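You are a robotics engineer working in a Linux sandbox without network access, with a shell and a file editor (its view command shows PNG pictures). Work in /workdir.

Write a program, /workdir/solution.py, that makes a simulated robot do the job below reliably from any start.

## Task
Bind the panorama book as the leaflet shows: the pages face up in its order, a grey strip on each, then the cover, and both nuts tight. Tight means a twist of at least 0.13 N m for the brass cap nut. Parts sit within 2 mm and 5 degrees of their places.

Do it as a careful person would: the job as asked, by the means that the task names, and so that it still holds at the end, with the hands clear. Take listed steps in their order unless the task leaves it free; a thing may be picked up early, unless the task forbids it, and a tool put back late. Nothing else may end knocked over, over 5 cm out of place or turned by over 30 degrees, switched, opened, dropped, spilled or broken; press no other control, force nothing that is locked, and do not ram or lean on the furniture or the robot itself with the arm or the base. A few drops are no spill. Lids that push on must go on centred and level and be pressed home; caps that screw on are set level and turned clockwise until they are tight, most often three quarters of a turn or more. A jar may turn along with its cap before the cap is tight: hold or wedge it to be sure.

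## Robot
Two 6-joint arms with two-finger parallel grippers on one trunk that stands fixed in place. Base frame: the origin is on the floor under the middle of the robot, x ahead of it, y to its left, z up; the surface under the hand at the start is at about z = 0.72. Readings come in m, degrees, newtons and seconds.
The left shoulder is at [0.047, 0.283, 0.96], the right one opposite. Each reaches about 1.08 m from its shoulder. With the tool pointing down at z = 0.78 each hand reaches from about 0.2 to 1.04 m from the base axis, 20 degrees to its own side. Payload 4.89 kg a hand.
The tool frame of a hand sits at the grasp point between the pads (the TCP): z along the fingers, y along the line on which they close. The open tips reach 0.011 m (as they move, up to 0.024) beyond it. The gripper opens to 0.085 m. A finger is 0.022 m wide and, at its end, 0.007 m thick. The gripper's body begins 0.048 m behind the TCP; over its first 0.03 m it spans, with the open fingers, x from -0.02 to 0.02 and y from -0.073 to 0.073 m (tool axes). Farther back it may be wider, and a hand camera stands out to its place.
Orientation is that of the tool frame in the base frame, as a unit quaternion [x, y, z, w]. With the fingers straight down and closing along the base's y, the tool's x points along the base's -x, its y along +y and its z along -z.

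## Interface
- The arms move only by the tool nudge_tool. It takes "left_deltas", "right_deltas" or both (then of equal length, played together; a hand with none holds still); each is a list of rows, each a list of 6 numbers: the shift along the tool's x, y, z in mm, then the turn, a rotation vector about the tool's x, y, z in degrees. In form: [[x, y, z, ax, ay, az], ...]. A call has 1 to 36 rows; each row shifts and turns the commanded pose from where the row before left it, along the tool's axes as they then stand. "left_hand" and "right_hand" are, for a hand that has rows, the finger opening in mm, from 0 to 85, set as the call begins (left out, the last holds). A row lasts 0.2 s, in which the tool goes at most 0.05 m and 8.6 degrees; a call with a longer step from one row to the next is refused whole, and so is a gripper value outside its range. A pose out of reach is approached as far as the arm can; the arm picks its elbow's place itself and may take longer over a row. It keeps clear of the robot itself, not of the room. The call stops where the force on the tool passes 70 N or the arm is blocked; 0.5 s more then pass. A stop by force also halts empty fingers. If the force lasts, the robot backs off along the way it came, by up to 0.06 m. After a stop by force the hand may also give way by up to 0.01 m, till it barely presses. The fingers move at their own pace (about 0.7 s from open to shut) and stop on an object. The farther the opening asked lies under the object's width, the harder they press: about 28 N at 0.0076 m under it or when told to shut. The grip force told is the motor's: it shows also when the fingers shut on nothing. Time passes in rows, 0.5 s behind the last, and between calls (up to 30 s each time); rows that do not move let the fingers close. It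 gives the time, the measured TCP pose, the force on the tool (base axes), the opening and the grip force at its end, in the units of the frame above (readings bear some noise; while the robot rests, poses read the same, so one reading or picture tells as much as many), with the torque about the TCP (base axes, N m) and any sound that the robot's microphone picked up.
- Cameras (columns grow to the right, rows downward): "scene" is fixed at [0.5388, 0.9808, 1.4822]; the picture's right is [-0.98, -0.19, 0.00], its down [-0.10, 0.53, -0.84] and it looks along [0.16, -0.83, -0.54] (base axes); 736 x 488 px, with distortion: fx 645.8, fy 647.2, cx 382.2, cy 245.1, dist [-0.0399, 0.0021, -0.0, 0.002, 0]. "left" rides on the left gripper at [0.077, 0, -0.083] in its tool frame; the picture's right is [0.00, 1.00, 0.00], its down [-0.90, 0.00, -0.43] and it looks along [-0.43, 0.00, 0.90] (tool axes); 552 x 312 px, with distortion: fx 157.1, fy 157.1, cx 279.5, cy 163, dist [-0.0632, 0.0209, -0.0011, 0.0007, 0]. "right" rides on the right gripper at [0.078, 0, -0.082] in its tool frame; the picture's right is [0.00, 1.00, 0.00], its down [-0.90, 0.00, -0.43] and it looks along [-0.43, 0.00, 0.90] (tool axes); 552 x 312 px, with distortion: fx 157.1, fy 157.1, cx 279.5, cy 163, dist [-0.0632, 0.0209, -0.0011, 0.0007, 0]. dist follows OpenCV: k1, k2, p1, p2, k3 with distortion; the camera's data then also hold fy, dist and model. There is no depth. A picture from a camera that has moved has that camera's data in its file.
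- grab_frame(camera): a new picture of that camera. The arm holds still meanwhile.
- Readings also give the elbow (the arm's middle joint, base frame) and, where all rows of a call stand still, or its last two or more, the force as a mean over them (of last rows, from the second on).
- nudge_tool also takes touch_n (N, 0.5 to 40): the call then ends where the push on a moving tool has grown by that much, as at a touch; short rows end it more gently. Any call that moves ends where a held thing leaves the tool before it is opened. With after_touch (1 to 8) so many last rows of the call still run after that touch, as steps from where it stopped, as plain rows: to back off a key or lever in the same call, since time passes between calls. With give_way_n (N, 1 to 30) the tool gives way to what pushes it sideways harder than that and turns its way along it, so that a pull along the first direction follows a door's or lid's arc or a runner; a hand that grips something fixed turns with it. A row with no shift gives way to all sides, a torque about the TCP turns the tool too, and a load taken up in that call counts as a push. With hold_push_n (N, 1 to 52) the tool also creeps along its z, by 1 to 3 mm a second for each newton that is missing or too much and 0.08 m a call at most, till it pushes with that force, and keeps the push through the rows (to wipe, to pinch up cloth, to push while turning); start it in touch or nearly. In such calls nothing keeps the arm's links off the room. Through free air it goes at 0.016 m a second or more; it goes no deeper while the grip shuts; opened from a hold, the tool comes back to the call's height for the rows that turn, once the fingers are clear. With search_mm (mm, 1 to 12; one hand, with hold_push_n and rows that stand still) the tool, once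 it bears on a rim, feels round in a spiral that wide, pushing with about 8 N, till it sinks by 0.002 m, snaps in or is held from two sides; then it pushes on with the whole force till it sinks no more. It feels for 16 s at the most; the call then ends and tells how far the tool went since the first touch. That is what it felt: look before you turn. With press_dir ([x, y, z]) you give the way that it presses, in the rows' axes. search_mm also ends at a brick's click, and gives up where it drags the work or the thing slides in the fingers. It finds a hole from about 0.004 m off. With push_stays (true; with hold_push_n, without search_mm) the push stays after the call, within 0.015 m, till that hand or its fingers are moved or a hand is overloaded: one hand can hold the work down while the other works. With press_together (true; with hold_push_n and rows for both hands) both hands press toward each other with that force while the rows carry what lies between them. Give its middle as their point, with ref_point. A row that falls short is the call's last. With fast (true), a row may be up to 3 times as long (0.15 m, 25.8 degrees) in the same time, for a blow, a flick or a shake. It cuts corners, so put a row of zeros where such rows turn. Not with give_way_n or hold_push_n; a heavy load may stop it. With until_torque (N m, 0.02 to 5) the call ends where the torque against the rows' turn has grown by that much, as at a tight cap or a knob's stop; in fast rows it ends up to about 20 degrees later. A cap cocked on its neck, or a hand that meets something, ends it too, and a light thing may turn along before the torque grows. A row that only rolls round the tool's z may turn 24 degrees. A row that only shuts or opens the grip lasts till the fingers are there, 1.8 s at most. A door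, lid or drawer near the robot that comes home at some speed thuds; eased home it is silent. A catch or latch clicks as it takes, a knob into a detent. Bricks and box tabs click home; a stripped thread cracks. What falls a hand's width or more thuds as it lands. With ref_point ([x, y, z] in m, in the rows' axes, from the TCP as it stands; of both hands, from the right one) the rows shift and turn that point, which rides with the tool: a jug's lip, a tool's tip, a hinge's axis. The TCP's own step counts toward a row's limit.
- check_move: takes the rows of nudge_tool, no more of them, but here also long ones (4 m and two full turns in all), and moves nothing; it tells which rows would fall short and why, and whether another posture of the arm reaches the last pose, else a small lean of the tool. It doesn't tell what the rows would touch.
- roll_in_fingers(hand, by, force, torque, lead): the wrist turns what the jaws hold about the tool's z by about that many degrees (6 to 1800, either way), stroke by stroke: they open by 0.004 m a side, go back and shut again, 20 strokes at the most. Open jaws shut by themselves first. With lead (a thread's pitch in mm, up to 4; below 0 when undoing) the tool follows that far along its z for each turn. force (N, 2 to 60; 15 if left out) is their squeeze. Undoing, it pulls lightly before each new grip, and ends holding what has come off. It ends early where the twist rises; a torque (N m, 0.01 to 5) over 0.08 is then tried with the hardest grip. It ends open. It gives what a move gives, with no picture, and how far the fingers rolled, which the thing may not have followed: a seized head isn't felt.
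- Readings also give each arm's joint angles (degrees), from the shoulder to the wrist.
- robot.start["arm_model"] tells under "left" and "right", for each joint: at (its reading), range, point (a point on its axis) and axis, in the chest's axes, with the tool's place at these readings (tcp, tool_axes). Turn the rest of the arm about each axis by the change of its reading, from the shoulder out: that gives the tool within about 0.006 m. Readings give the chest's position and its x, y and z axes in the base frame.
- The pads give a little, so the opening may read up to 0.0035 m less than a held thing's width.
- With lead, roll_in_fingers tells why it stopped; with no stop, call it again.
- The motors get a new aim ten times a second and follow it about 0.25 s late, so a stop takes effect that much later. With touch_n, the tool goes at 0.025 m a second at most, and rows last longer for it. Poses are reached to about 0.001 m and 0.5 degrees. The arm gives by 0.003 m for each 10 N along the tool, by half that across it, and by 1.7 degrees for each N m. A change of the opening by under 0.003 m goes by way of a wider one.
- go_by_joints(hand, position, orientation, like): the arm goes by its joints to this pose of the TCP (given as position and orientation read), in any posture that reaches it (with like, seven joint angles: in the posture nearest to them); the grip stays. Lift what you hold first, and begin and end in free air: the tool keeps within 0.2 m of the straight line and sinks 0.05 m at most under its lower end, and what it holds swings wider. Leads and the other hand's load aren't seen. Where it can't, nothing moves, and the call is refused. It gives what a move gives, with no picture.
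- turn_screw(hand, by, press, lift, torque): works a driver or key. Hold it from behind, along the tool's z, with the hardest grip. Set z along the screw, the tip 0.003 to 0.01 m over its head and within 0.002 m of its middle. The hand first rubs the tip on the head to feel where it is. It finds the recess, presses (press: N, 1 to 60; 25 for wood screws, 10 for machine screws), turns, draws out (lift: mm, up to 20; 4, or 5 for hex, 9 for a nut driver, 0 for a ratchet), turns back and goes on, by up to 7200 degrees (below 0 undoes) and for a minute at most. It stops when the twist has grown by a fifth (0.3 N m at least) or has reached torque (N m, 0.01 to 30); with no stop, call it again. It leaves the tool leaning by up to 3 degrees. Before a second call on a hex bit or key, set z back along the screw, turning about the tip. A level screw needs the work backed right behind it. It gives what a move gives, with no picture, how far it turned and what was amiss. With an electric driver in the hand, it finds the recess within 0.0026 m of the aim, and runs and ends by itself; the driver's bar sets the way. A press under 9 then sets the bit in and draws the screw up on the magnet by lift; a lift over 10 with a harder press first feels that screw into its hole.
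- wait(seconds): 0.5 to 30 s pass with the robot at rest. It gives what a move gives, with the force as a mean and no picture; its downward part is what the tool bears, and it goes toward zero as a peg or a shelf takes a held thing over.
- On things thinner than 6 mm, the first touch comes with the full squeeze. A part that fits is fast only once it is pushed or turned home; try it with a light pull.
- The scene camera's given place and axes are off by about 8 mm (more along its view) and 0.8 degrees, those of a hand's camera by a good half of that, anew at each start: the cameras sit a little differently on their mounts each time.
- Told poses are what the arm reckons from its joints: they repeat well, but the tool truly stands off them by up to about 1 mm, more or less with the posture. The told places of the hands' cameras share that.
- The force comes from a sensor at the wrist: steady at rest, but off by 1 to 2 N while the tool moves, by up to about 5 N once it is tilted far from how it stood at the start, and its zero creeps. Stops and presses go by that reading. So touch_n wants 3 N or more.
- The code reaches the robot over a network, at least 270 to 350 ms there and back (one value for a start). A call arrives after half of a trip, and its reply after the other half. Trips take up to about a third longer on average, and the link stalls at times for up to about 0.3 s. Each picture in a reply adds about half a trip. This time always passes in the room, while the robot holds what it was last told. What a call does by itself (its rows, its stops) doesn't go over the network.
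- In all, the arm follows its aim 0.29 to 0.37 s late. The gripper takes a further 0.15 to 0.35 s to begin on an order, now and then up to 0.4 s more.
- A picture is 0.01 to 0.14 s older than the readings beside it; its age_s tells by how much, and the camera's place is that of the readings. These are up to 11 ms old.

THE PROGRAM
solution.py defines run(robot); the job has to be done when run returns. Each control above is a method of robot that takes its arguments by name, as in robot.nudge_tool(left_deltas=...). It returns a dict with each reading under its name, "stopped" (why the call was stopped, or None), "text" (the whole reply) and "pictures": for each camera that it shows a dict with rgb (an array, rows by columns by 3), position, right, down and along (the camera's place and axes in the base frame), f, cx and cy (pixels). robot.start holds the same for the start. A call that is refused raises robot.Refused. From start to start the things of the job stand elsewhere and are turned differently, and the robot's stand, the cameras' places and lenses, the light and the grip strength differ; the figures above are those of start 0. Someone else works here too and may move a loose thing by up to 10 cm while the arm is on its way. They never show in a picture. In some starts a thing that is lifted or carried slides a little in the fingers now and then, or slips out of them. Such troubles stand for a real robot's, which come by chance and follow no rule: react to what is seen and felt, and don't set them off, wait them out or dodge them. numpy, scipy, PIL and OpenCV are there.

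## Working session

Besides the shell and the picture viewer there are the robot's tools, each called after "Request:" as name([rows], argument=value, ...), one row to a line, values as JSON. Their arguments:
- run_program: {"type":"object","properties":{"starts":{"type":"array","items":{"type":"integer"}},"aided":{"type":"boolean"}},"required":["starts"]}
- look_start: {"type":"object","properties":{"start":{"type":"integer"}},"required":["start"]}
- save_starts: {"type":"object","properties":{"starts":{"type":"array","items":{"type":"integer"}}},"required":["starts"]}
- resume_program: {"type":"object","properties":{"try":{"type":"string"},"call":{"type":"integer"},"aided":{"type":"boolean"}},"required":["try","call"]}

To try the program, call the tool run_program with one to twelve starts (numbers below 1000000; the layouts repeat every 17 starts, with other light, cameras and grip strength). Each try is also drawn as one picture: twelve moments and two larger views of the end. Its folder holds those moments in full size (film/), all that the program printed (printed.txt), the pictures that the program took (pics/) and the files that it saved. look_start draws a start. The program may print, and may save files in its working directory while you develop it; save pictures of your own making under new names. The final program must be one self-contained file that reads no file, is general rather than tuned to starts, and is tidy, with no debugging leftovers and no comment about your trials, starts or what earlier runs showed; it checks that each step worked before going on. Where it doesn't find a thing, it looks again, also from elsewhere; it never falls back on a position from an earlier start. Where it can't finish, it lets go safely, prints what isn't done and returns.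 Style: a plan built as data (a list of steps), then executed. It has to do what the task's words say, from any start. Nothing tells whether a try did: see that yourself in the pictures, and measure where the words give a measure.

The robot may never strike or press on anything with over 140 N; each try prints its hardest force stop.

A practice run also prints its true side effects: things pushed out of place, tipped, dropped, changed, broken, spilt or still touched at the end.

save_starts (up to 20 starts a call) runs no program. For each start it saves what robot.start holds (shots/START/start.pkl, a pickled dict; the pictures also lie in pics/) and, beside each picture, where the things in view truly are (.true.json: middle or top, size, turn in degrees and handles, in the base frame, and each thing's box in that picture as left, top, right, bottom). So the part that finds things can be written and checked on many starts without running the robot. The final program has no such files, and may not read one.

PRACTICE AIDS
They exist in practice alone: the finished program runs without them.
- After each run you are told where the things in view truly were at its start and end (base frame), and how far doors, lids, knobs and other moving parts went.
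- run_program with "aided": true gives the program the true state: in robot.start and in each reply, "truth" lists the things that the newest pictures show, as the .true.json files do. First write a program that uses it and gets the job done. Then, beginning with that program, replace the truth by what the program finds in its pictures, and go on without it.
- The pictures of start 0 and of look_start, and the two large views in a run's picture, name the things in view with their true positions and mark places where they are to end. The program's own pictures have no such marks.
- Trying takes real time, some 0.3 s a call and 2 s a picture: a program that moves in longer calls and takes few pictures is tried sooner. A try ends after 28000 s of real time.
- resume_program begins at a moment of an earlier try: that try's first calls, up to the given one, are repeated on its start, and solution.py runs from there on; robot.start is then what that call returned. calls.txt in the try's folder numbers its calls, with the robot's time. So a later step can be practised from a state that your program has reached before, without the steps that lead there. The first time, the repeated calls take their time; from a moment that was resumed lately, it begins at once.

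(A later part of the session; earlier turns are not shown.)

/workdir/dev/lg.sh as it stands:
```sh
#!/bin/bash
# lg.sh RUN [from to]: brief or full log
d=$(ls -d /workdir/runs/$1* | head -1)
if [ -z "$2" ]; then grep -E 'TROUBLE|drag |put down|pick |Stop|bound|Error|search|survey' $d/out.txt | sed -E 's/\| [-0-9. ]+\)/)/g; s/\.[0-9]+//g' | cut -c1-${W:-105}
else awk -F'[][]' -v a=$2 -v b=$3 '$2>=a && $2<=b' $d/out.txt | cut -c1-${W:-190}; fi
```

```bash
cd /workdir; ls runs | tail -12; for s in 34 40 41; do echo "=== $s"; W=120 dev/lg.sh 019_start$s | head -50; done
```

```text
015_start2
016_start2
017_start2
018_start2
019_start34
019_start35
019_start37
019_start38
019_start40
019_start41
019_start42
019_start43
=== 34
[0] == step survey
[34] survey [('cov', 664, -355, 1), ('red', 666, -20, 0), ('yel', 768, -318, 0), ('gre', 912, 135, 0), ('pur', 725, 274,
[55] pick red right (665 -19 737 ) 0 cost 1 w 56/62 False (15 -0 18 )
[80] pick strip right (678 -68 737 ) 0 cost 0 w 16/26 False (0 0 22 )
[113] pick yellow right (767 -318 737 ) 0 cost 0 w 56/66 False (-0 -0 18 )
[142] pick strip right (732 -115 737 ) 0 cost 0 w 16/26 True (-0 0 24 )
[169] pick green left (911 134 730 ) 0 cost 0 w 56/66 False (-2 1 16 )
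[174] TROUBLE the fingers came down on something
[179] pick green left (911 134 730 ) 0 cost 1 w 56/66 False (-14 1 17 )
[206] pick strip left (589 81 720 ) 0 cost 0 w 16/26 True (25 -0 24 )
[235] TROUBLE the strip part does not lie flat on the posts
[241] pick strip right (858 -51 756 ) 0 cost 0 w 16/26 True (-15 -1 24 )
[249] TROUBLE the fingers missed the strip part
[254] pick strip right (859 -51 756 ) 0 cost 0 w 16/26 True (-28 -0 25 )
[286] pick blue right (901 -305 730 ) 0 cost 0 w 56/66 True (-0 1 19 )
[319] pick strip right (664 55 726 ) 0 cost 0 w 16/26 True (-0 -0 24 )
[352] pick purple left (725 273 729 ) 0 cost 2 w 56/62 True (-12 1 21 )
[380] TROUBLE the purple part does not lie flat on the posts
[381] pick purple left (839 -51 764 ) 0 cost 0 w 56/66 True (-0 0 18 )
[409] pick strip right (826 -77 754 ) 0 cost 4 w 16/22 False (60 -0 22 )
[441] TROUBLE the strip part does not lie flat on the posts
[441] pick strip right (858 -50 774 ) 0 cost 2 w 16/26 False (53 -0 23 )
[498] put down strip (677 -103 737 ) roll -2 raised 0
[521] TROUBLE the holes did not take the posts
[534] pick strip right (935 -168 728 ) 0 cost 0 w 16/26 True (0 0 22 )
[563] TROUBLE the strip part does not lie flat on the posts
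[569] pick strip right (918 -173 720 ) 0 cost 0 w 16/26 True (-0 -0 24 )
[574] TROUBLE the fingers came down on something
[579] pick strip right (918 -173 720 ) 0 cost 0 w 16/26 True (-15 -0 24 )
[584] TROUBLE the fingers came down on something
[589] pick strip right (918 -173 720 ) 0 cost 0 w 16/26 True (15 -0 24 )
[594] TROUBLE the fingers came down on something
[599] pick strip right (918 -173 720 ) 0 cost 0 w 16/26 True (-30 0 24 )
[604] TROUBLE the fingers came down on something
[609] pick strip right (918 -173 720 ) 0 cost 0 w 16/26 True (30 -0 24 )
[614] TROUBLE the fingers came down on something
[616] Stopped: the fingers came down on something. Not done: thread strip; thread cover; screw 0; screw 1; tighten 0; wi
=== 40
[0] == step survey
[34] survey [('cov', 624, -265, 1), ('blu', 809, -334, 0), ('pur', 660, 29, 0), ('yel', 734, -283, 0), ('gre', 693, 272,
[84] survey [('cov', 624, -265, 1), ('blu', 809, -334, 0), ('pur', 660, 29, 0), ('yel', 734, -283, 0), ('gre', 693, 272,
[88] pick red left (866 280 731 ) 0 cost 1 w 38/48 True (-0 -10 22 )
[115] pick strip right (706 -148 736 ) 0 cost 0 w 16/26 False (-0 -0 22 )
[146] pick yellow right (734 -283 736 ) 0 cost 0 w 56/66 False (-0 -0 18 )
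[176] pick strip left (867 112 724 ) 0 cost 0 w 16/26 True (1 -0 24 )
[219] pick green left (693 271 731 ) 0 cost 0 w 56/66 True (-2 1 19 )
[228] put down green (712 197 737 ) roll -7 raised 0
[237] pick green left (712 198 736 ) 0 cost 0 w 56/66 False (-0 0 18 )
[270] pick strip left (660 144 735 ) 0 cost 0 w 16/26 True (1 0 25 )
[291] TROUBLE the left arm stopped: fell short
[292] put down strip (705 -48 737 ) roll -6 raised 0
[302] pick strip right (706 -50 736 ) 0 cost 0 w 16/26 False (0 -0 22 )
[327] pick blue right (809 -334 736 ) 0 cost 0 w 56/66 True (12 0 19 )
[382] survey [('pur', 660, 29, 0), ('cov', 625, -265, 1), ('str', 621, -100, 0), ('nut', 900, -1, 0), ('nut', 931, 54, 0
[387] drag strip right (621 -101 720 ) [-20.  -0.   0.] (0 3 27 )
[398] pick strip right (608 -101 720 ) 0 cost 0 w 16/22 True (5 0 24 )
[406] TROUBLE the fingers missed the strip part
[411] pick strip right (608 -100 720 ) 0 cost 0 w 16/22 True (-10 0 24 )
[419] TROUBLE the fingers missed the strip part
[424] pick strip right (608 -101 720 ) 0 cost 1 w 16/22 True (20 -0 24 )
[432] TROUBLE the fingers missed the strip part
[437] pick strip right (609 -100 720 ) 0 cost 3 w 16/19 True (-25 -0 24 )
[447] TROUBLE the fingers missed the strip part
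[452] pick strip right (610 -101 720 ) 0 cost 3 w 16/19 True (33 -0 25 )
[487] pick purple left (659 29 735 ) 0 cost 0 w 56/66 False (-15 0 18 )
[542] survey [('cov', 625, -265, 1), ('nut', 900, -1, 0), ('nut', 931, 54, 0), ('nut', 815, -97, 0), ('sho', 705, -54, 0
[542] TROUBLE found no strip part that can be taken
[576] survey [('cov', 625, -265, 1), ('str', 783, -58, 0), ('nut', 900, -1, 0), ('nut', 931, 54, 0), ('nut', 815, -97, 0
[581] pick cover right (624 -265 736 ) 1 cost 0 w 56/66 False (-0 0 18 )
[589] put down cover (658 -283 737 ) roll -1 raised 0
[598] TROUBLE found no strip part that can be taken
[632] survey [('cov', 659, -284, 1), ('nut', 900, -1, 0), ('nut', 931, 54, 0), ('nut', 815, -97, 0), ('res', 733, -284, 
[632] TROUBLE found no strip part that can be taken
[666] survey [('cov', 659, -284, 1), ('nut', 900, -1, 0), ('nut', 931, 54, 0), ('nut', 815, -97, 0), ('res', 733, -284, 
[666] TROUBLE found no strip part that can be taken
[700] survey [('cov', 659, -284, 1), ('str', 783, -58, 0), ('nut', 900, -1, 0), ('nut', 931, 54, 0), ('nut', 815, -97, 0
[700] pick cover right (658 -283 736 ) 1 cost 0 w 56/66 False (0 -0 18 )
[709] put down cover (658 -283 737 ) roll -0 raised 0
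[718] TROUBLE found no strip part that can be taken
[752] survey [('cov', 659, -283, 1), ('nut', 900, -1, 0), ('nut', 931, 54, 0), ('nut', 815, -97, 0), ('res', 733, -284, 
[752] TROUBLE found no strip part that can be taken
[786] survey [('cov', 659, -283, 1), ('nut', 900, -1, 0), ('nut', 931, 54, 0), ('nut', 815, -97, 0), ('res', 733, -284, 
[786] TROUBLE found no strip part that can be taken
[820] survey [('cov', 659, -283, 1), ('str', 783, -58, 0), ('nut', 900, -1, 0), ('nut', 931, 54, 0), ('nut', 815, -97, 0
[820] pick cover right (658 -283 736 ) 1 cost 0 w 56/66 False (0 -0 18 )
[829] put down cover (658 -283 737 ) roll -0 raised 0
[838] TROUBLE found no strip part that can be taken
[840] Stopped: found no strip part that can be taken. Not done: thread strip; thread cover; screw 0; screw 1; tighten 0;
=== 41
[0] == step survey
[34] survey [('red', 925, 170, 0), ('cov', 630, -245, 1), ('gre', 670, 239, 1), ('pur', 810, 163, 0), ('yel', 716, -83, 
[56] pick red left (925 170 720 ) 0 cost 1 w 38/48 True (-0 -9 24 )
[88] pick strip left (590 210 720 ) 0 cost 0 w 16/26 True (-0 0 24 )
[116] pick yellow left (717 -83 737 ) 0 cost 2 w 56/66 True (-37 1 21 )
[158] pick strip right (800 -5 747 ) 0 cost 3 w 16/22 True (46 -0 25 )
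[186] TROUBLE the strip part does not lie flat on the posts
[192] pick strip right (931 -131 720 ) 0 cost 0 w 16/26 True (-0 -0 24 )
[223] TROUBLE the strip part does not lie flat on the posts
[224] pick strip right (858 0 751 ) 0 cost 0 w 16/26 True (18 0 24 )
[251] TROUBLE the strip part does not lie flat on the posts
[252] pick strip right (859 1 751 ) 0 cost 0 w 16/26 True (18 0 24 )
[279] TROUBLE the strip part does not lie flat on the posts
[280] pick strip right (858 1 750 ) 0 cost 1 w 16/26 True (21 -2 25 )
[309] TROUBLE the strip part does not lie flat on the posts
[310] pick strip right (858 0 750 ) 0 cost 0 w 16/26 True (13 -2 24 )
[339] pick green left (670 239 736 ) 0 cost 0 w 56/66 False (-0 -0 18 )
[367] TROUBLE the green part does not lie flat on the posts
[368] pick green left (840 0 754 ) 0 cost 0 w 56/66 True (-0 1 17 )
[395] TROUBLE the green part does not lie flat on the posts
[396] pick green left (840 -0 754 ) 0 cost 0 w 56/66 True (-0 1 18 )
[430] TROUBLE the green part does not lie flat on the posts
[431] pick green left (839 -0 754 ) 0 cost 0 w 56/66 True (-0 1 17 )
[462] TROUBLE the green part does not lie flat on the posts
[463] pick green left (839 -0 754 ) 0 cost 0 w 56/66 True (-0 1 17 )
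[491] TROUBLE the green part does not lie flat on the posts
[492] pick green left (840 -0 754 ) 0 cost 0 w 56/66 True (-0 1 18 )
[520] TROUBLE the green part does not lie flat on the posts
[521] pick green left (839 -0 754 ) 0 cost 0 w 56/66 True (-0 1 17 )
[547] TROUBLE the green part does not lie flat on the posts
[548] pick green left (841 -0 754 ) 0 cost 0 w 56/66 True (-0 1 18 )
[574] TROUBLE the green part does not lie flat on the posts
[576] Stopped: the green part does not lie flat on the posts. Not done: thread green; thread strip; thread blue; thread 
```

```bash
cd /workdir; W=170 dev/lg.sh 019_start41 110 190; python3 dev/rl.py truth 019_start41 112 120 140 157 184; python3 dev/rl.py show 019_start41 112 118 123 135 142 145 157 160 184
```

```text
[112]   seat [0.8 0.5 0.3] 0.82
[112] == step thread yellow
[112]   moves [('yel', -83, 'l', 'g', 2.3), ('yel', -83, 'r', 'g', 3.1)]
[116] inspect l yellow [717. -84. 740.] -> [([717.1, -84.3, 740.3], 15, 0.94)]
[116]   moves [('yel', -84, 'l', 'g', 1.3), ('yel', -84, 'r', 'g', 2.7)]
[116] pick yellow left (717.3 -83.6 737.6 | 14.6 -3.3 -13.5) 0.94 cost 2.5 w 56/66 True (-37.7 1.7 21.1 | -5.0 -8.0 0.3)
[118]   last look (0.3 -0.0 0.0 | 0.0 -0.0 0.0) 1.00 0.90
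[120]   feel False (-0.0 -0.1 4.6 | 0.3 -0.0 0.1) growth 2.4
[122]   grip 56.5 22.6 (-0.0 -0.1 0.6 | 0.3 -0.0 0.1) [ 0.8  0.  -0.5]
[124]     held (-0.7 0.2 -0.3 | 0.4 0.2 0.3) (-0.7 0.2 -0.3 | 0.7 0.2 0.3) met 68 67 0.89
[126]     held (-0.6 0.2 -0.4 | -0.5 0.0 0.1) (0.1 0.3 -1.0 | -0.4 -0.2 0.1) met 69 68 0.88
[126]     home [[0.2, -0.2, 5.1], [0.2, -0.2, 5.5]]
[128]     held (-0.8 0.2 -0.2 | -0.7 0.1 0.1) (-0.7 0.2 -0.3 | -0.8 0.1 0.1) met 66 66 0.90
[128]     home [[-0.5, 0.8, 0.4], [-0.5, 0.8, 0.3]]
[130]     held (-0.7 0.2 -0.4 | -0.6 0.1 0.1) (-0.4 0.2 -0.6 | -0.7 -0.0 0.2) met 65 66 0.88
[130]     home [[0.4, -0.2, 0.6], [0.5, -0.2, 0.1]]
[132]     held (-0.8 0.2 -0.2 | -0.6 0.1 0.1) (-0.4 0.2 -0.6 | -0.7 -0.1 0.1) met 68 67 0.89
[132]     home [[0.5, -0.3, -0.5], [0.6, -0.3, -0.4]]
[134]     held (-0.5 0.2 -0.4 | -0.3 0.0 0.1) (0.2 0.3 -1.0 | -0.1 -0.3 0.1) met 69 68 0.89
[134]     home [[-0.6, -0.3, -0.4], [-0.5, -0.3, 0.2]]
[136]     held (-0.5 0.3 -0.4 | -0.1 0.0 0.1) (-0.2 0.3 -0.7 | 0.1 -0.0 0.1) met 62 63 0.87
[136]   down False [[-0.9, -0.6, -8.3], [-0.9, -0.6, -7.7]] [ 0.   0.  -0.1]
[137]   seated False 32.7 (0.7 -0.1 -32.8 | 0.4 -0.4 -0.1) [ 0.  -0.1  0.1]
[143]   seat [0.4 0.3 0.5] 0.89
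[143] == step thread strip
[143]   moves [('str', -129, 'r', 'g', -1.0), ('str', 96, 'l', 'g', -0.4), ('str', 25, 'l', 'g', -0.3), ('str', 25, 'r', 'g', -0.2)]
[148] inspect r strip [ 919. -130.  731.] -> [([931.2, -131.7, 721.8], 0, 0.76)]
[148]   moves [('str', 25, 'l', 'g', -1.3), ('str', 25, 'r', 'g', -1.2), ('str', -131, 'r', 'g', -1.0), ('str', 96, 'l', 'g', -0.4)]
[153] inspect l strip [715.  26. 736.] -> [([714.6, 25.8, 735.7], 6, 0.94)]
[153]   moves [('str', -6, 'r', 'g', 3.3), ('str', -6, 'l', 'g', 3.3)]
[158] inspect r strip [801.  -7. 750.] -> [([800.7, -5.6, 749.2], 2, 0.49)]
[158]   moves [('str', -5, 'r', 'g', 3.1), ('str', -5, 'l', 'g', 4.2)]
[158] pick strip right (800.7 -5.6 747.5 | -0.7 -2.0 104.7) 0.49 cost 3.0 w 16/22 True (46.8 -0.0 25.3 | 0.0 16.0 -0.0)
[160]   last look (0.2 0.2 0.0 | 0.0 0.0 0.1) 1.00 0.55
[162]   feel False (1.1 -0.6 2.9 | 0.1 0.1 -0.0) growth 0.3
[164]   grip 15.8 23.5 (0.7 -0.7 -0.1 | -0.2 0.2 -0.2) [-0.9  1.3 -0.8]
[166]     held (-0.7 -0.1 -0.0 | 0.1 -0.2 0.0) (0.9 0.0 -5.5 | -0.5 -2.7 -0.2) met 27 24 0.53
[168]     held (-0.5 -0.2 0.4 | -0.0 -0.1 0.1) (2.3 0.1 -9.1 | -1.9 -4.3 -0.4) met 23 18 0.58
[168]     home [[-0.3, 0.8, 6.6], [-0.3, 0.8, 6.3]]
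[170]     held (-0.6 -0.2 0.2 | 0.1 -0.1 0.0) (2.2 0.2 -8.7 | -0.5 -3.9 -0.4) met 27 21 0.57
[170]     home [[0.6, -0.3, 0.1], [0.6, -0.3, -0.2]]
[172]     held (-0.5 -0.2 0.1 | 0.3 0.1 0.1) (3.3 0.3 -11.9 | -0.2 -5.0 -0.6) met 26 19 0.57
[172]     home [[-0.5, -0.3, -0.8], [-0.4, -0.3, -0.5]]
[174]     held (-1.0 -0.1 0.3 | 0.0 0.3 -0.1) (4.7 0.5 -12.7 | -2.6 -1.8 -0.2) met 21 20 0.58
[174]   down False [[0.0, 0.2, -7.8], [-0.1, 0.2, -8.3]] [ 1.2 -1.   2.3]
[175]   seated True 29.3 (0.8 1.1 -26.3 | -0.2 0.4 -0.1) [ 0.9 -1.3  2.6]
[181]   seat [0.2 0.1 5.4] 0.59
[181]   seat [ 0.2 90.   5.4] 0.59
[186]   seat [0.5 0.4 5.5] 0.55
[186]   seat [ 0.6 90.3  5.5] 0.55
[186] TROUBLE the strip part does not lie flat on the posts
[187]   moves [('str', -131, 'r', 'g', 0.5), ('str', 26, 'l', 'g', 1.5), ('str', 26, 'r', 'g', 1.6), ('str', 97, 'l', 'g', 2.6)]
112 [('red', 840, 0, 744, -90, 0), ('strip', 860, 0, 745, 90, 0), ('yello', 717, -84, 740, -14, 15), ('strip', 655, 97, 736, -36, 6), ('green', 670, 240, 740, -90, 0), ('strip', 713, -121, 730, 1, 16), ('blue', 907, -310, 736, -13, 11), ('strip', 714, 26, 736, 47, 6), ('purpl', 810, 163, 738, -89, 8), ('strip', 932, -132, 722, -108, 0), ('cover', 631, -246, 736, -87, 27), ('nut', 952, 123, 726, 119, 0), ('nut', 899, 40, 726, 149, 0), ('book', 840, 0, 757, -90, 0)]
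118 [('red', 840, 0, 744, -90, 0), ('strip', 860, 0, 745, 90, 0), ('yello', 717, -84, 740, -14, 15), ('strip', 655, 97, 736, -36, 6), ('green', 670, 240, 740, -90, 0), ('strip', 713, -121, 730, 1, 16), ('blue', 907, -310, 736, -13, 11), ('strip', 714, 26, 736, 47, 6), ('purpl', 810, 163, 738, -89, 8), ('strip', 932, -132, 722, -108, 0), ('cover', 631, -246, 736, -87, 27), ('nut', 952, 123, 726, 119, 0), ('nut', 899, 40, 726, 149, 0), ('book', 840, 0, 757, -90, 0)]
136 [('red', 840, 0, 744, -90, 0), ('strip', 860, 0, 745, 90, 0), ('yello', 839, 0, 777, -90, 1), ('strip', 655, 97, 736, -36, 6), ('green', 670, 240, 740, -90, 0), ('strip', 801, -6, 777, -75, 1), ('blue', 907, -310, 736, -13, 11), ('strip', 714, 26, 736, 47, 6), ('purpl', 810, 163, 738, -89, 8), ('strip', 932, -132, 722, -108, 0), ('cover', 631, -246, 736, -87, 27), ('nut', 952, 123, 726, 119, 0), ('nut', 899, 40, 726, 149, 0), ('book', 840, 0, 757, -90, 0)]
156 [('red', 840, -1, 744, -90, 0), ('strip', 860, -1, 745, 90, 0), ('yello', 839, -1, 749, -90, 0), ('strip', 655, 97, 736, -36, 6), ('green', 670, 240, 740, -90, 0), ('strip', 801, -6, 749, -75, 1), ('blue', 907, -310, 736, -13, 11), ('strip', 714, 26, 736, 47, 6), ('purpl', 810, 163, 738, -89, 8), ('strip', 932, -132, 722, -108, 0), ('cover', 631, -246, 736, -87, 27), ('nut', 952, 123, 726, 119, 0), ('nut', 899, 40, 726, 149, 0), ('book', 840, -1, 757, -90, 0)]
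184 [('red', 840, 0, 744, -90, 0), ('strip', 860, 0, 745, 90, 0), ('yello', 813, -3, 749, 86, 0), ('strip', 655, 97, 736, -36, 6), ('green', 670, 240, 740, -90, 0), ('strip', 851, 0, 749, 100, 1), ('blue', 907, -310, 736, -13, 11), ('strip', 714, 26, 736, 47, 6), ('purpl', 810, 163, 738, -89, 8), ('strip', 932, -132, 722, -108, 0), ('cover', 631, -246, 736, -87, 27), ('nut', 952, 123, 726, 119, 0), ('nut', 899, 40, 726, 149, 0), ('book', 840, 0, 757, -90, 0)]
```

View /workdir/v/a.png

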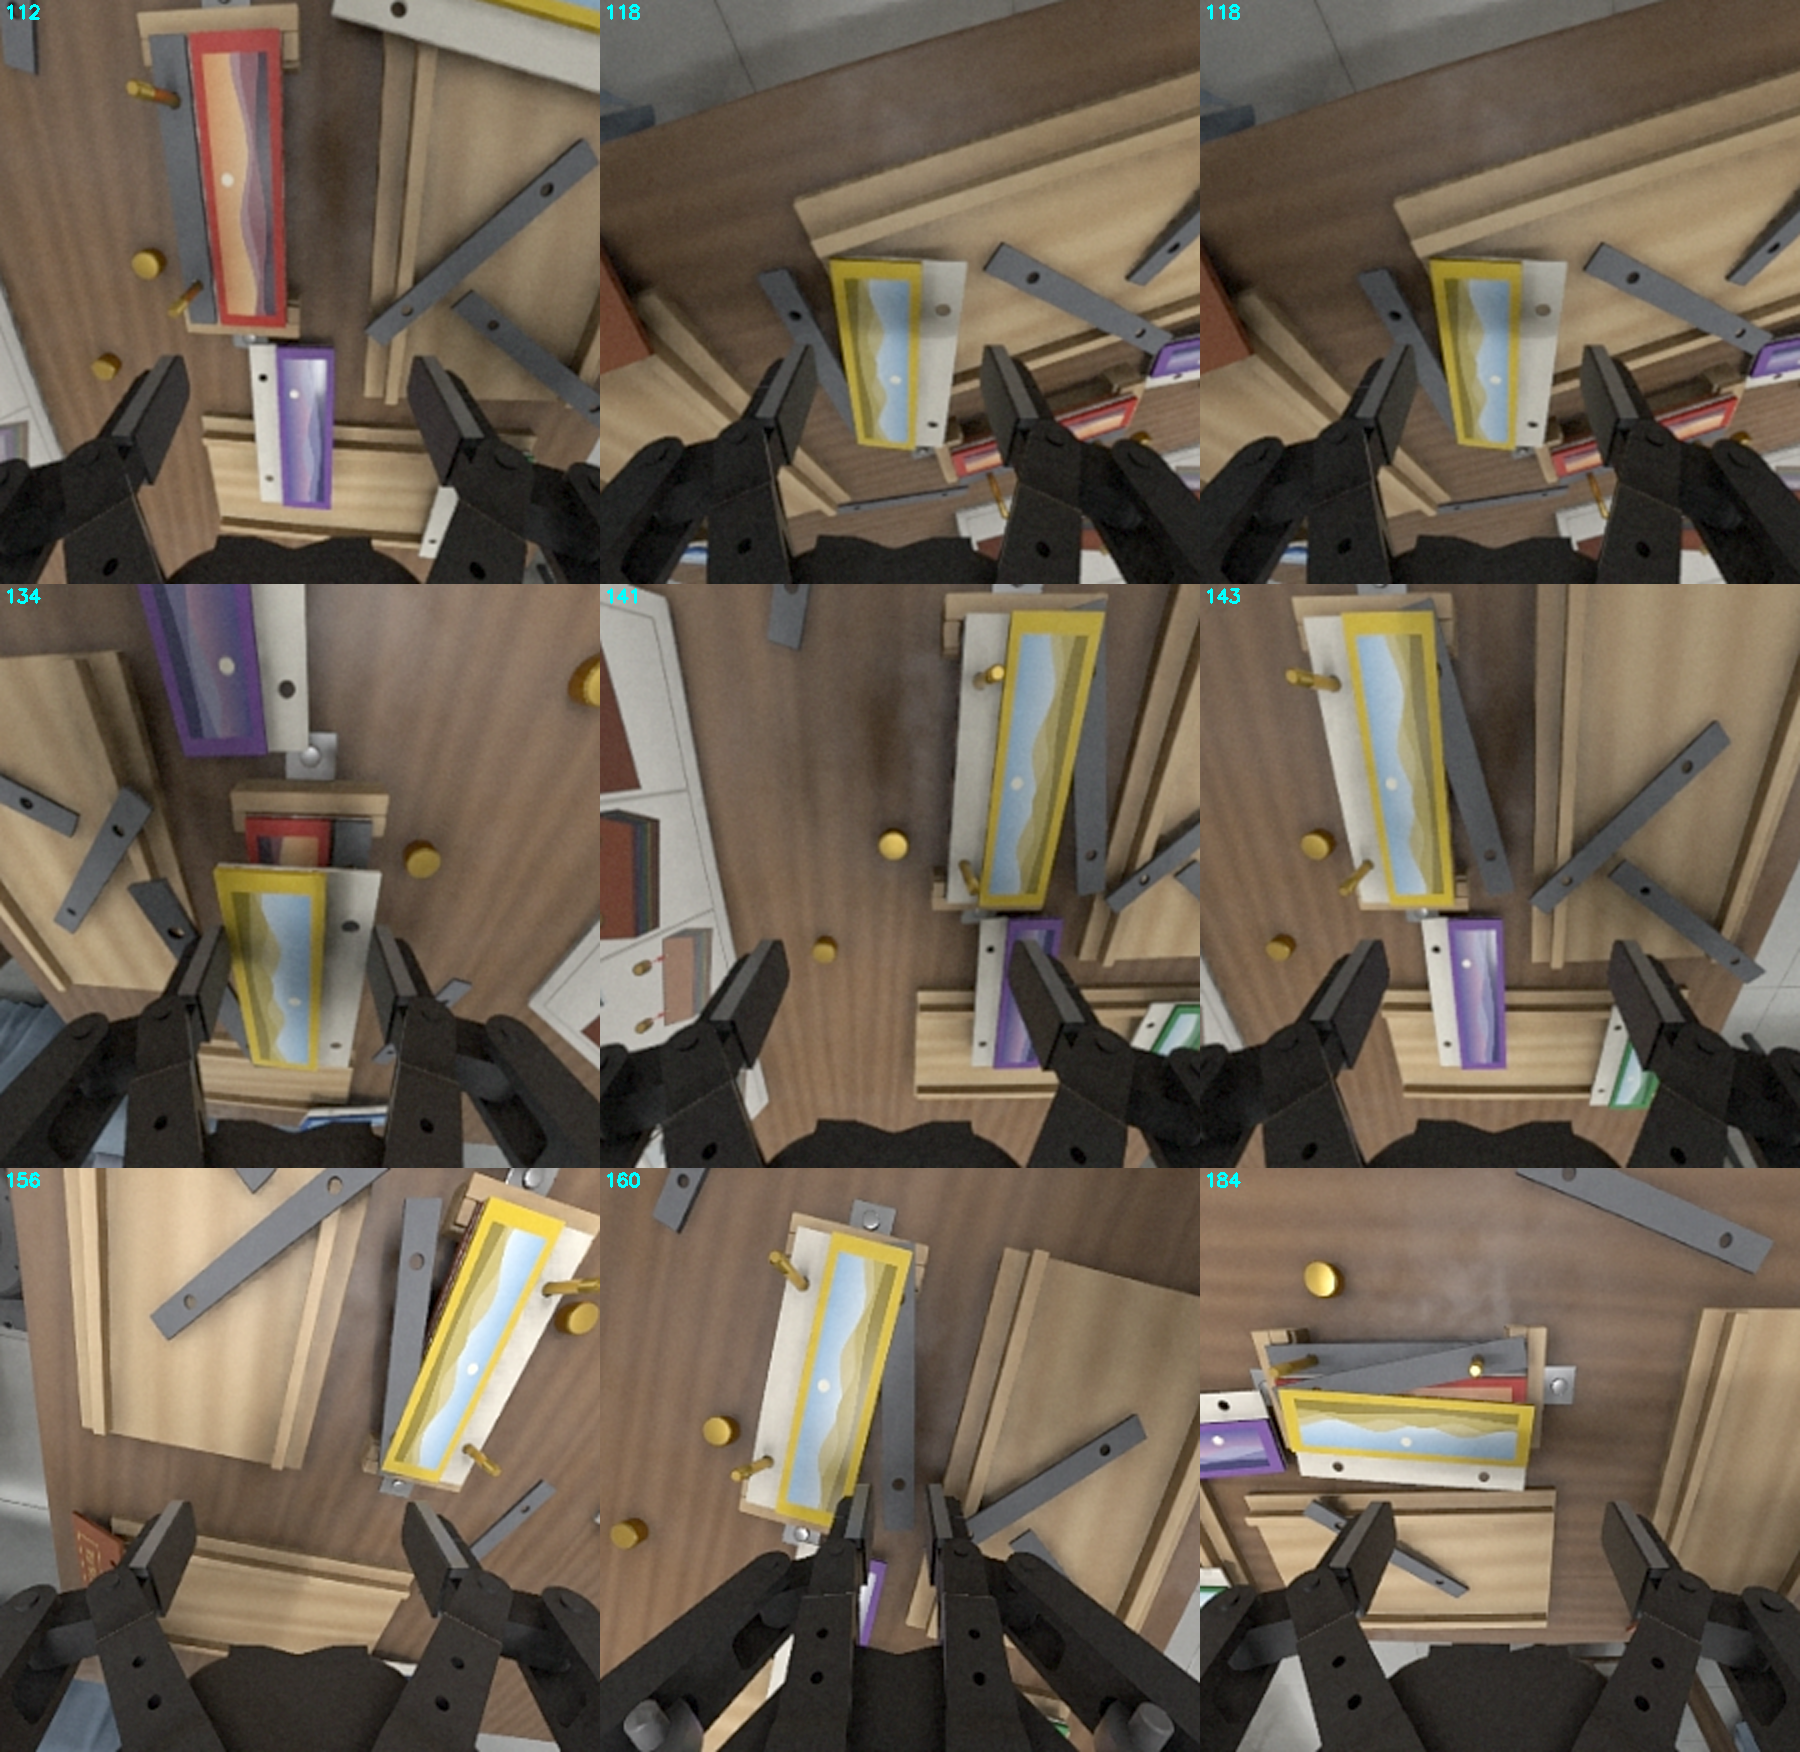

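```bash
cd /workdir; W=170 dev/lg.sh 019_start34 168 290 | grep -v -E 'held|home'; python3 dev/rl.py truth 019_start34 168 182 204 232 240 284; python3 dev/rl.py show 019_start34 168 171 181 187 199 203 210 228 234
```

```text
[169] inspect l green [912. 134. 733.] -> [([911.9, 134.3, 733.5], 12, 0.88)]
[169]   moves [('gre', 134, 'l', 'g', -0.4), ('gre', 134, 'r', 'g', 6.7)]
[169] pick green left (911.3 134.5 730.8 | 8.8 8.9 48.2) 0.88 cost 0.7 w 56/66 False (-2.1 1.3 16.7 | -5.0 -8.0 0.3)
[171]   last look (0.6 -0.2 -0.0 | 0.0 0.0 0.1) 1.00 0.84
[173]   feel True (-0.3 -0.3 -2.9 | 0.5 -0.2 -0.2) growth 2.4
[174] TROUBLE the fingers came down on something
[175]   moves [('gre', 134, 'l', 'g', 1.2), ('gre', 134, 'r', 'g', 6.7)]
[179] inspect l green [912. 134. 733.] -> [([912.0, 134.3, 733.1], 12, 0.87)]
[179]   moves [('gre', 134, 'l', 'g', 0.2), ('gre', 134, 'r', 'g', 6.6)]
[179] pick green left (911.5 134.5 730.5 | 8.4 8.9 48.0) 0.87 cost 1.2 w 56/66 False (-14.5 1.4 17.4 | -5.0 -16.0 0.7)
[181]   last look (0.6 -0.0 0.0 | -0.0 -0.0 -0.0) 1.00 0.86
[183]   feel False (-0.1 -0.6 -0.8 | 0.5 -0.0 -0.3) growth 2.4
[185]   grip 56.3 20.2 (-0.0 -0.7 -2.9 | 0.3 -0.2 -0.3) [ 1.1 -1.8  3.3]
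[195]   down False [[-0.1, -0.0, -7.8], [0.1, -0.0, -8.0]] [-0.2 -0.3 -1.7]
[196]   seated False 24.8 (0.2 -0.2 -25.9 | 0.7 0.0 0.1) [ 0.  -0.4 -1.5]
[202]   seat [0.4 0.9 0.5] 0.84
[202] == step thread strip
[202]   moves [('str', 80, 'l', 'g', 0.0), ('str', 53, 'r', 'g', 0.2), ('str', 53, 'l', 'g', 0.2), ('str', 80, 'r', 'g', 0.2)]
[206] inspect l strip [589.  81. 722.] -> [([589.2, 81.0, 721.8], 0, 0.89)]
[206]   moves [('str', 80, 'l', 'g', -1.0), ('str', 53, 'r', 'g', 0.2), ('str', 53, 'l', 'g', 0.2), ('str', 80, 'r', 'g', 0.2)]
[206] pick strip left (589.2 81.0 720.0 | 0.0 0.0 77.7) 0.89 cost 0.6 w 16/26 True (25.0 -0.0 24.3 | -0.0 -0.0 0.0)
[208]   last look (0.0 -0.2 0.0 | 0.0 0.0 0.1) 0.70 0.87
[210]   feel True (0.2 -0.0 0.6 | -0.1 0.1 0.0) growth 0.5
[213]   grip 15.9 22.6 (-0.0 -0.1 -0.1 | -0.1 0.3 0.0) [ 0.1 -0.8 -0.7]
[223]   down False [[-0.2, -0.1, -7.8], [-0.1, -0.1, -8.2]] [-0.3 -0.8 -1.3]
[224]   seated False 25.5 (-0.4 0.3 -25.1 | 0.2 0.5 0.3) [-1.  -0.6  0.6]
[230]   seat [ 0.8 90.   4.9] 0.76
[230]   seat [0.8 0.1 4.9] 0.76
[235]   seat [ 1.5 90.3  3.7] 0.85
[235]   seat [1.2 0.3 3.7] 0.85
[235] TROUBLE the strip part does not lie flat on the posts
[236]   seat [ 1.5 90.4  3.7] 0.85
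[236]   seat [1.2 0.4 3.7] 0.85
[236]   moves [('str', -51, 'r', 'g', 0.1), ('str', -51, 'l', 'g', 1.4)]
[241] inspect r strip [859. -52. 757.] -> [([858.8, -51.2, 757.9], 3, 0.76)]
[241]   moves [('str', -51, 'r', 'g', -1.4), ('str', -51, 'l', 'g', 2.4)]
[241] pick strip right (858.9 -51.2 756.1 | -3.5 -0.6 90.1) 0.76 cost 0.7 w 16/26 True (-15.0 -1.1 24.8 | 2.7 -0.0 -0.0)
[243]   last look (0.2 -0.5 0.0 | -0.0 -0.0 -0.0) 1.00 0.75
[245]   feel True (-0.3 -0.9 0.1 | 0.3 -0.2 -0.1) growth 0.5
[248]   grip 10.4 0.0 (-0.5 -0.8 -2.5 | 0.4 -0.3 -0.1) [ 0.4 -0.3  2.4]
[249] TROUBLE the fingers missed the strip part
[250]   moves [('str', -51, 'r', 'g', -0.1), ('str', -51, 'l', 'g', 2.5)]
[254] inspect r strip [859. -51. 758.] -> [([859.2, -51.1, 757.8], 3, 0.76)]
[254]   moves [('str', -51, 'r', 'g', -1.3), ('str', -51, 'l', 'g', 1.6)]
[254] pick strip right (859.2 -51.2 756.0 | -2.8 0.4 90.2) 0.76 cost 0.8 w 16/26 True (-28.3 -0.5 25.2 | 1.1 -8.0 -0.1)
[256]   last look (0.3 -0.4 0.0 | 0.0 -0.0 -0.1) 1.00 0.73
[258]   feel True (-0.5 -0.3 0.1 | 0.2 0.1 0.3) growth 0.5
[261]   grip 15.9 22.5 (-0.3 0.0 -0.7 | 0.7 -0.1 0.1) [ 0.8 -0.9  0.1]
[275]   down False [[-0.3, 0.3, -7.7], [-0.2, 0.3, -8.2]] [-0.1 -0.9  0. ]
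[276]   seated False 26.0 (1.1 -0.3 -26.1 | 0.4 0.6 -0.1) [ 0.7 -1.1  1.2]
[282]   seat [ 1.1 90.2  3. ] 0.76
[282]   seat [1.1 0.2 3. ] 0.76
[282] == step thread blue
[282]   moves [('blu', -306, 'r', 'g', 1.0)]
[286] inspect r blue [ 902. -306.  733.] -> [([902.1, -305.9, 733.5], 19, 0.97)]
[286]   moves [('blu', -305, 'r', 'g', -0.5)]
[286] pick blue right (901.2 -305.7 730.9 | 16.0 13.3 74.1) 0.97 cost 0.6 w 56/66 True (-0.0 1.5 19.1 | -5.0 -0.0 0.0)
[288]   last look (0.3 -0.1 0.0 | -0.0 0.0 0.0) 1.00 0.93
[290]   feel True (-0.6 -1.3 2.7 | 0.3 -0.2 0.3) growth 2.4
167 [('red', 840, -50, 744, -90, 0), ('strip', 666, 56, 728, -18, 13), ('yello', 840, -50, 749, -90, 0), ('strip', 940, 146, 729, -92, 13), ('green', 912, 135, 734, 49, 13), ('strip', 860, -50, 745, 90, 0), ('blue', 903, -306, 733, 75, 20), ('strip', 589, 82, 722, 78, 0), ('purpl', 724, 275, 732, -174, 20), ('strip', 860, -50, 750, 90, 0), ('cover', 665, -355, 737, 79, 6), ('nut', 920, -115, 726, -41, 0), ('nut', 898, -4, 726, 76, 0), ('book', 840, -50, 757, -90, 0)]
181 [('red', 840, -50, 744, -90, 0), ('strip', 666, 56, 728, -18, 13), ('yello', 840, -50, 749, -90, 0), ('strip', 940, 147, 729, -90, 12), ('green', 912, 135, 734, 49, 12), ('strip', 860, -50, 745, 90, 0), ('blue', 903, -306, 733, 75, 20), ('strip', 589, 82, 722, 78, 0), ('purpl', 724, 275, 732, -174, 20), ('strip', 860, -50, 750, 90, 0), ('cover', 665, -355, 737, 79, 6), ('nut', 920, -115, 726, -41, 0), ('nut', 898, -4, 726, 76, 0), ('book', 840, -50, 757, -90, 0)]
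204 [('red', 840, -50, 744, -90, 0), ('strip', 666, 56, 728, -18, 13), ('yello', 840, -50, 749, -90, 0), ('strip', 827, -77, 755, 134, 1), ('green', 840, -50, 755, -90, 0), ('strip', 860, -50, 745, 90, 0), ('blue', 903, -306, 733, 75, 20), ('strip', 589, 82, 722, 78, 0), ('purpl', 724, 275, 732, -174, 20), ('strip', 860, -50, 750, 90, 0), ('cover', 665, -355, 737, 79, 6), ('nut', 920, -115, 726, -41, 0), ('nut', 898, -4, 726, 76, 0), ('book', 840, -50, 757, -90, 0)]
230 [('red', 840, -50, 744, -90, 0), ('strip', 666, 56, 728, -18, 13), ('yello', 840, -51, 749, -90, 0), ('strip', 827, -77, 755, 134, 1), ('green', 839, -50, 755, -90, 0), ('strip', 860, -50, 745, 90, 0), ('blue', 903, -306, 733, 75, 20), ('strip', 860, -51, 757, 90, 1), ('purpl', 724, 275, 732, -174, 20), ('strip', 860, -51, 750, 91, 0), ('cover', 665, -355, 737, 79, 6), ('nut', 920, -115, 726, -41, 0), ('nut', 898, -4, 726, 76, 0), ('book', 840, -51, 757, -90, 0)]
239 [('red', 840, -50, 744, -90, 0), ('strip', 666, 56, 728, -18, 13), ('strip', 827, -77, 755, 134, 1), ('green', 839, -50, 755, -90, 0), ('strip', 860, -50, 745, 90, 0), ('blue', 903, -306, 733, 75, 20), ('strip', 860, -51, 757, 90, 1), ('purpl', 724, 275, 732, -174, 20), ('strip', 860, -51, 750, 91, 0), ('cover', 665, -355, 737, 79, 6), ('nut', 920, -115, 726, -41, 0), ('nut', 898, -4, 726, 76, 0), ('book', 840, -51, 757, -90, 0)]
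284 [('red', 839, -50, 744, -90, 0), ('strip', 666, 56, 728, -18, 13), ('strip', 827, -77, 755, 134, 1), ('green', 839, -50, 755, -90, 0), ('strip', 859, -50, 745, 90, 0), ('blue', 903, -306, 733, 75, 20), ('strip', 859, -50, 757, 90, 1), ('purpl', 724, 275, 732, -174, 20), ('strip', 859, -50, 750, 90, 0), ('cover', 665, -355, 737, 79, 6), ('nut', 920, -115, 726, -41, 0), ('nut', 898, -4, 726, 76, 0), ('book', 839, -50, 757, -90, 0)]
```

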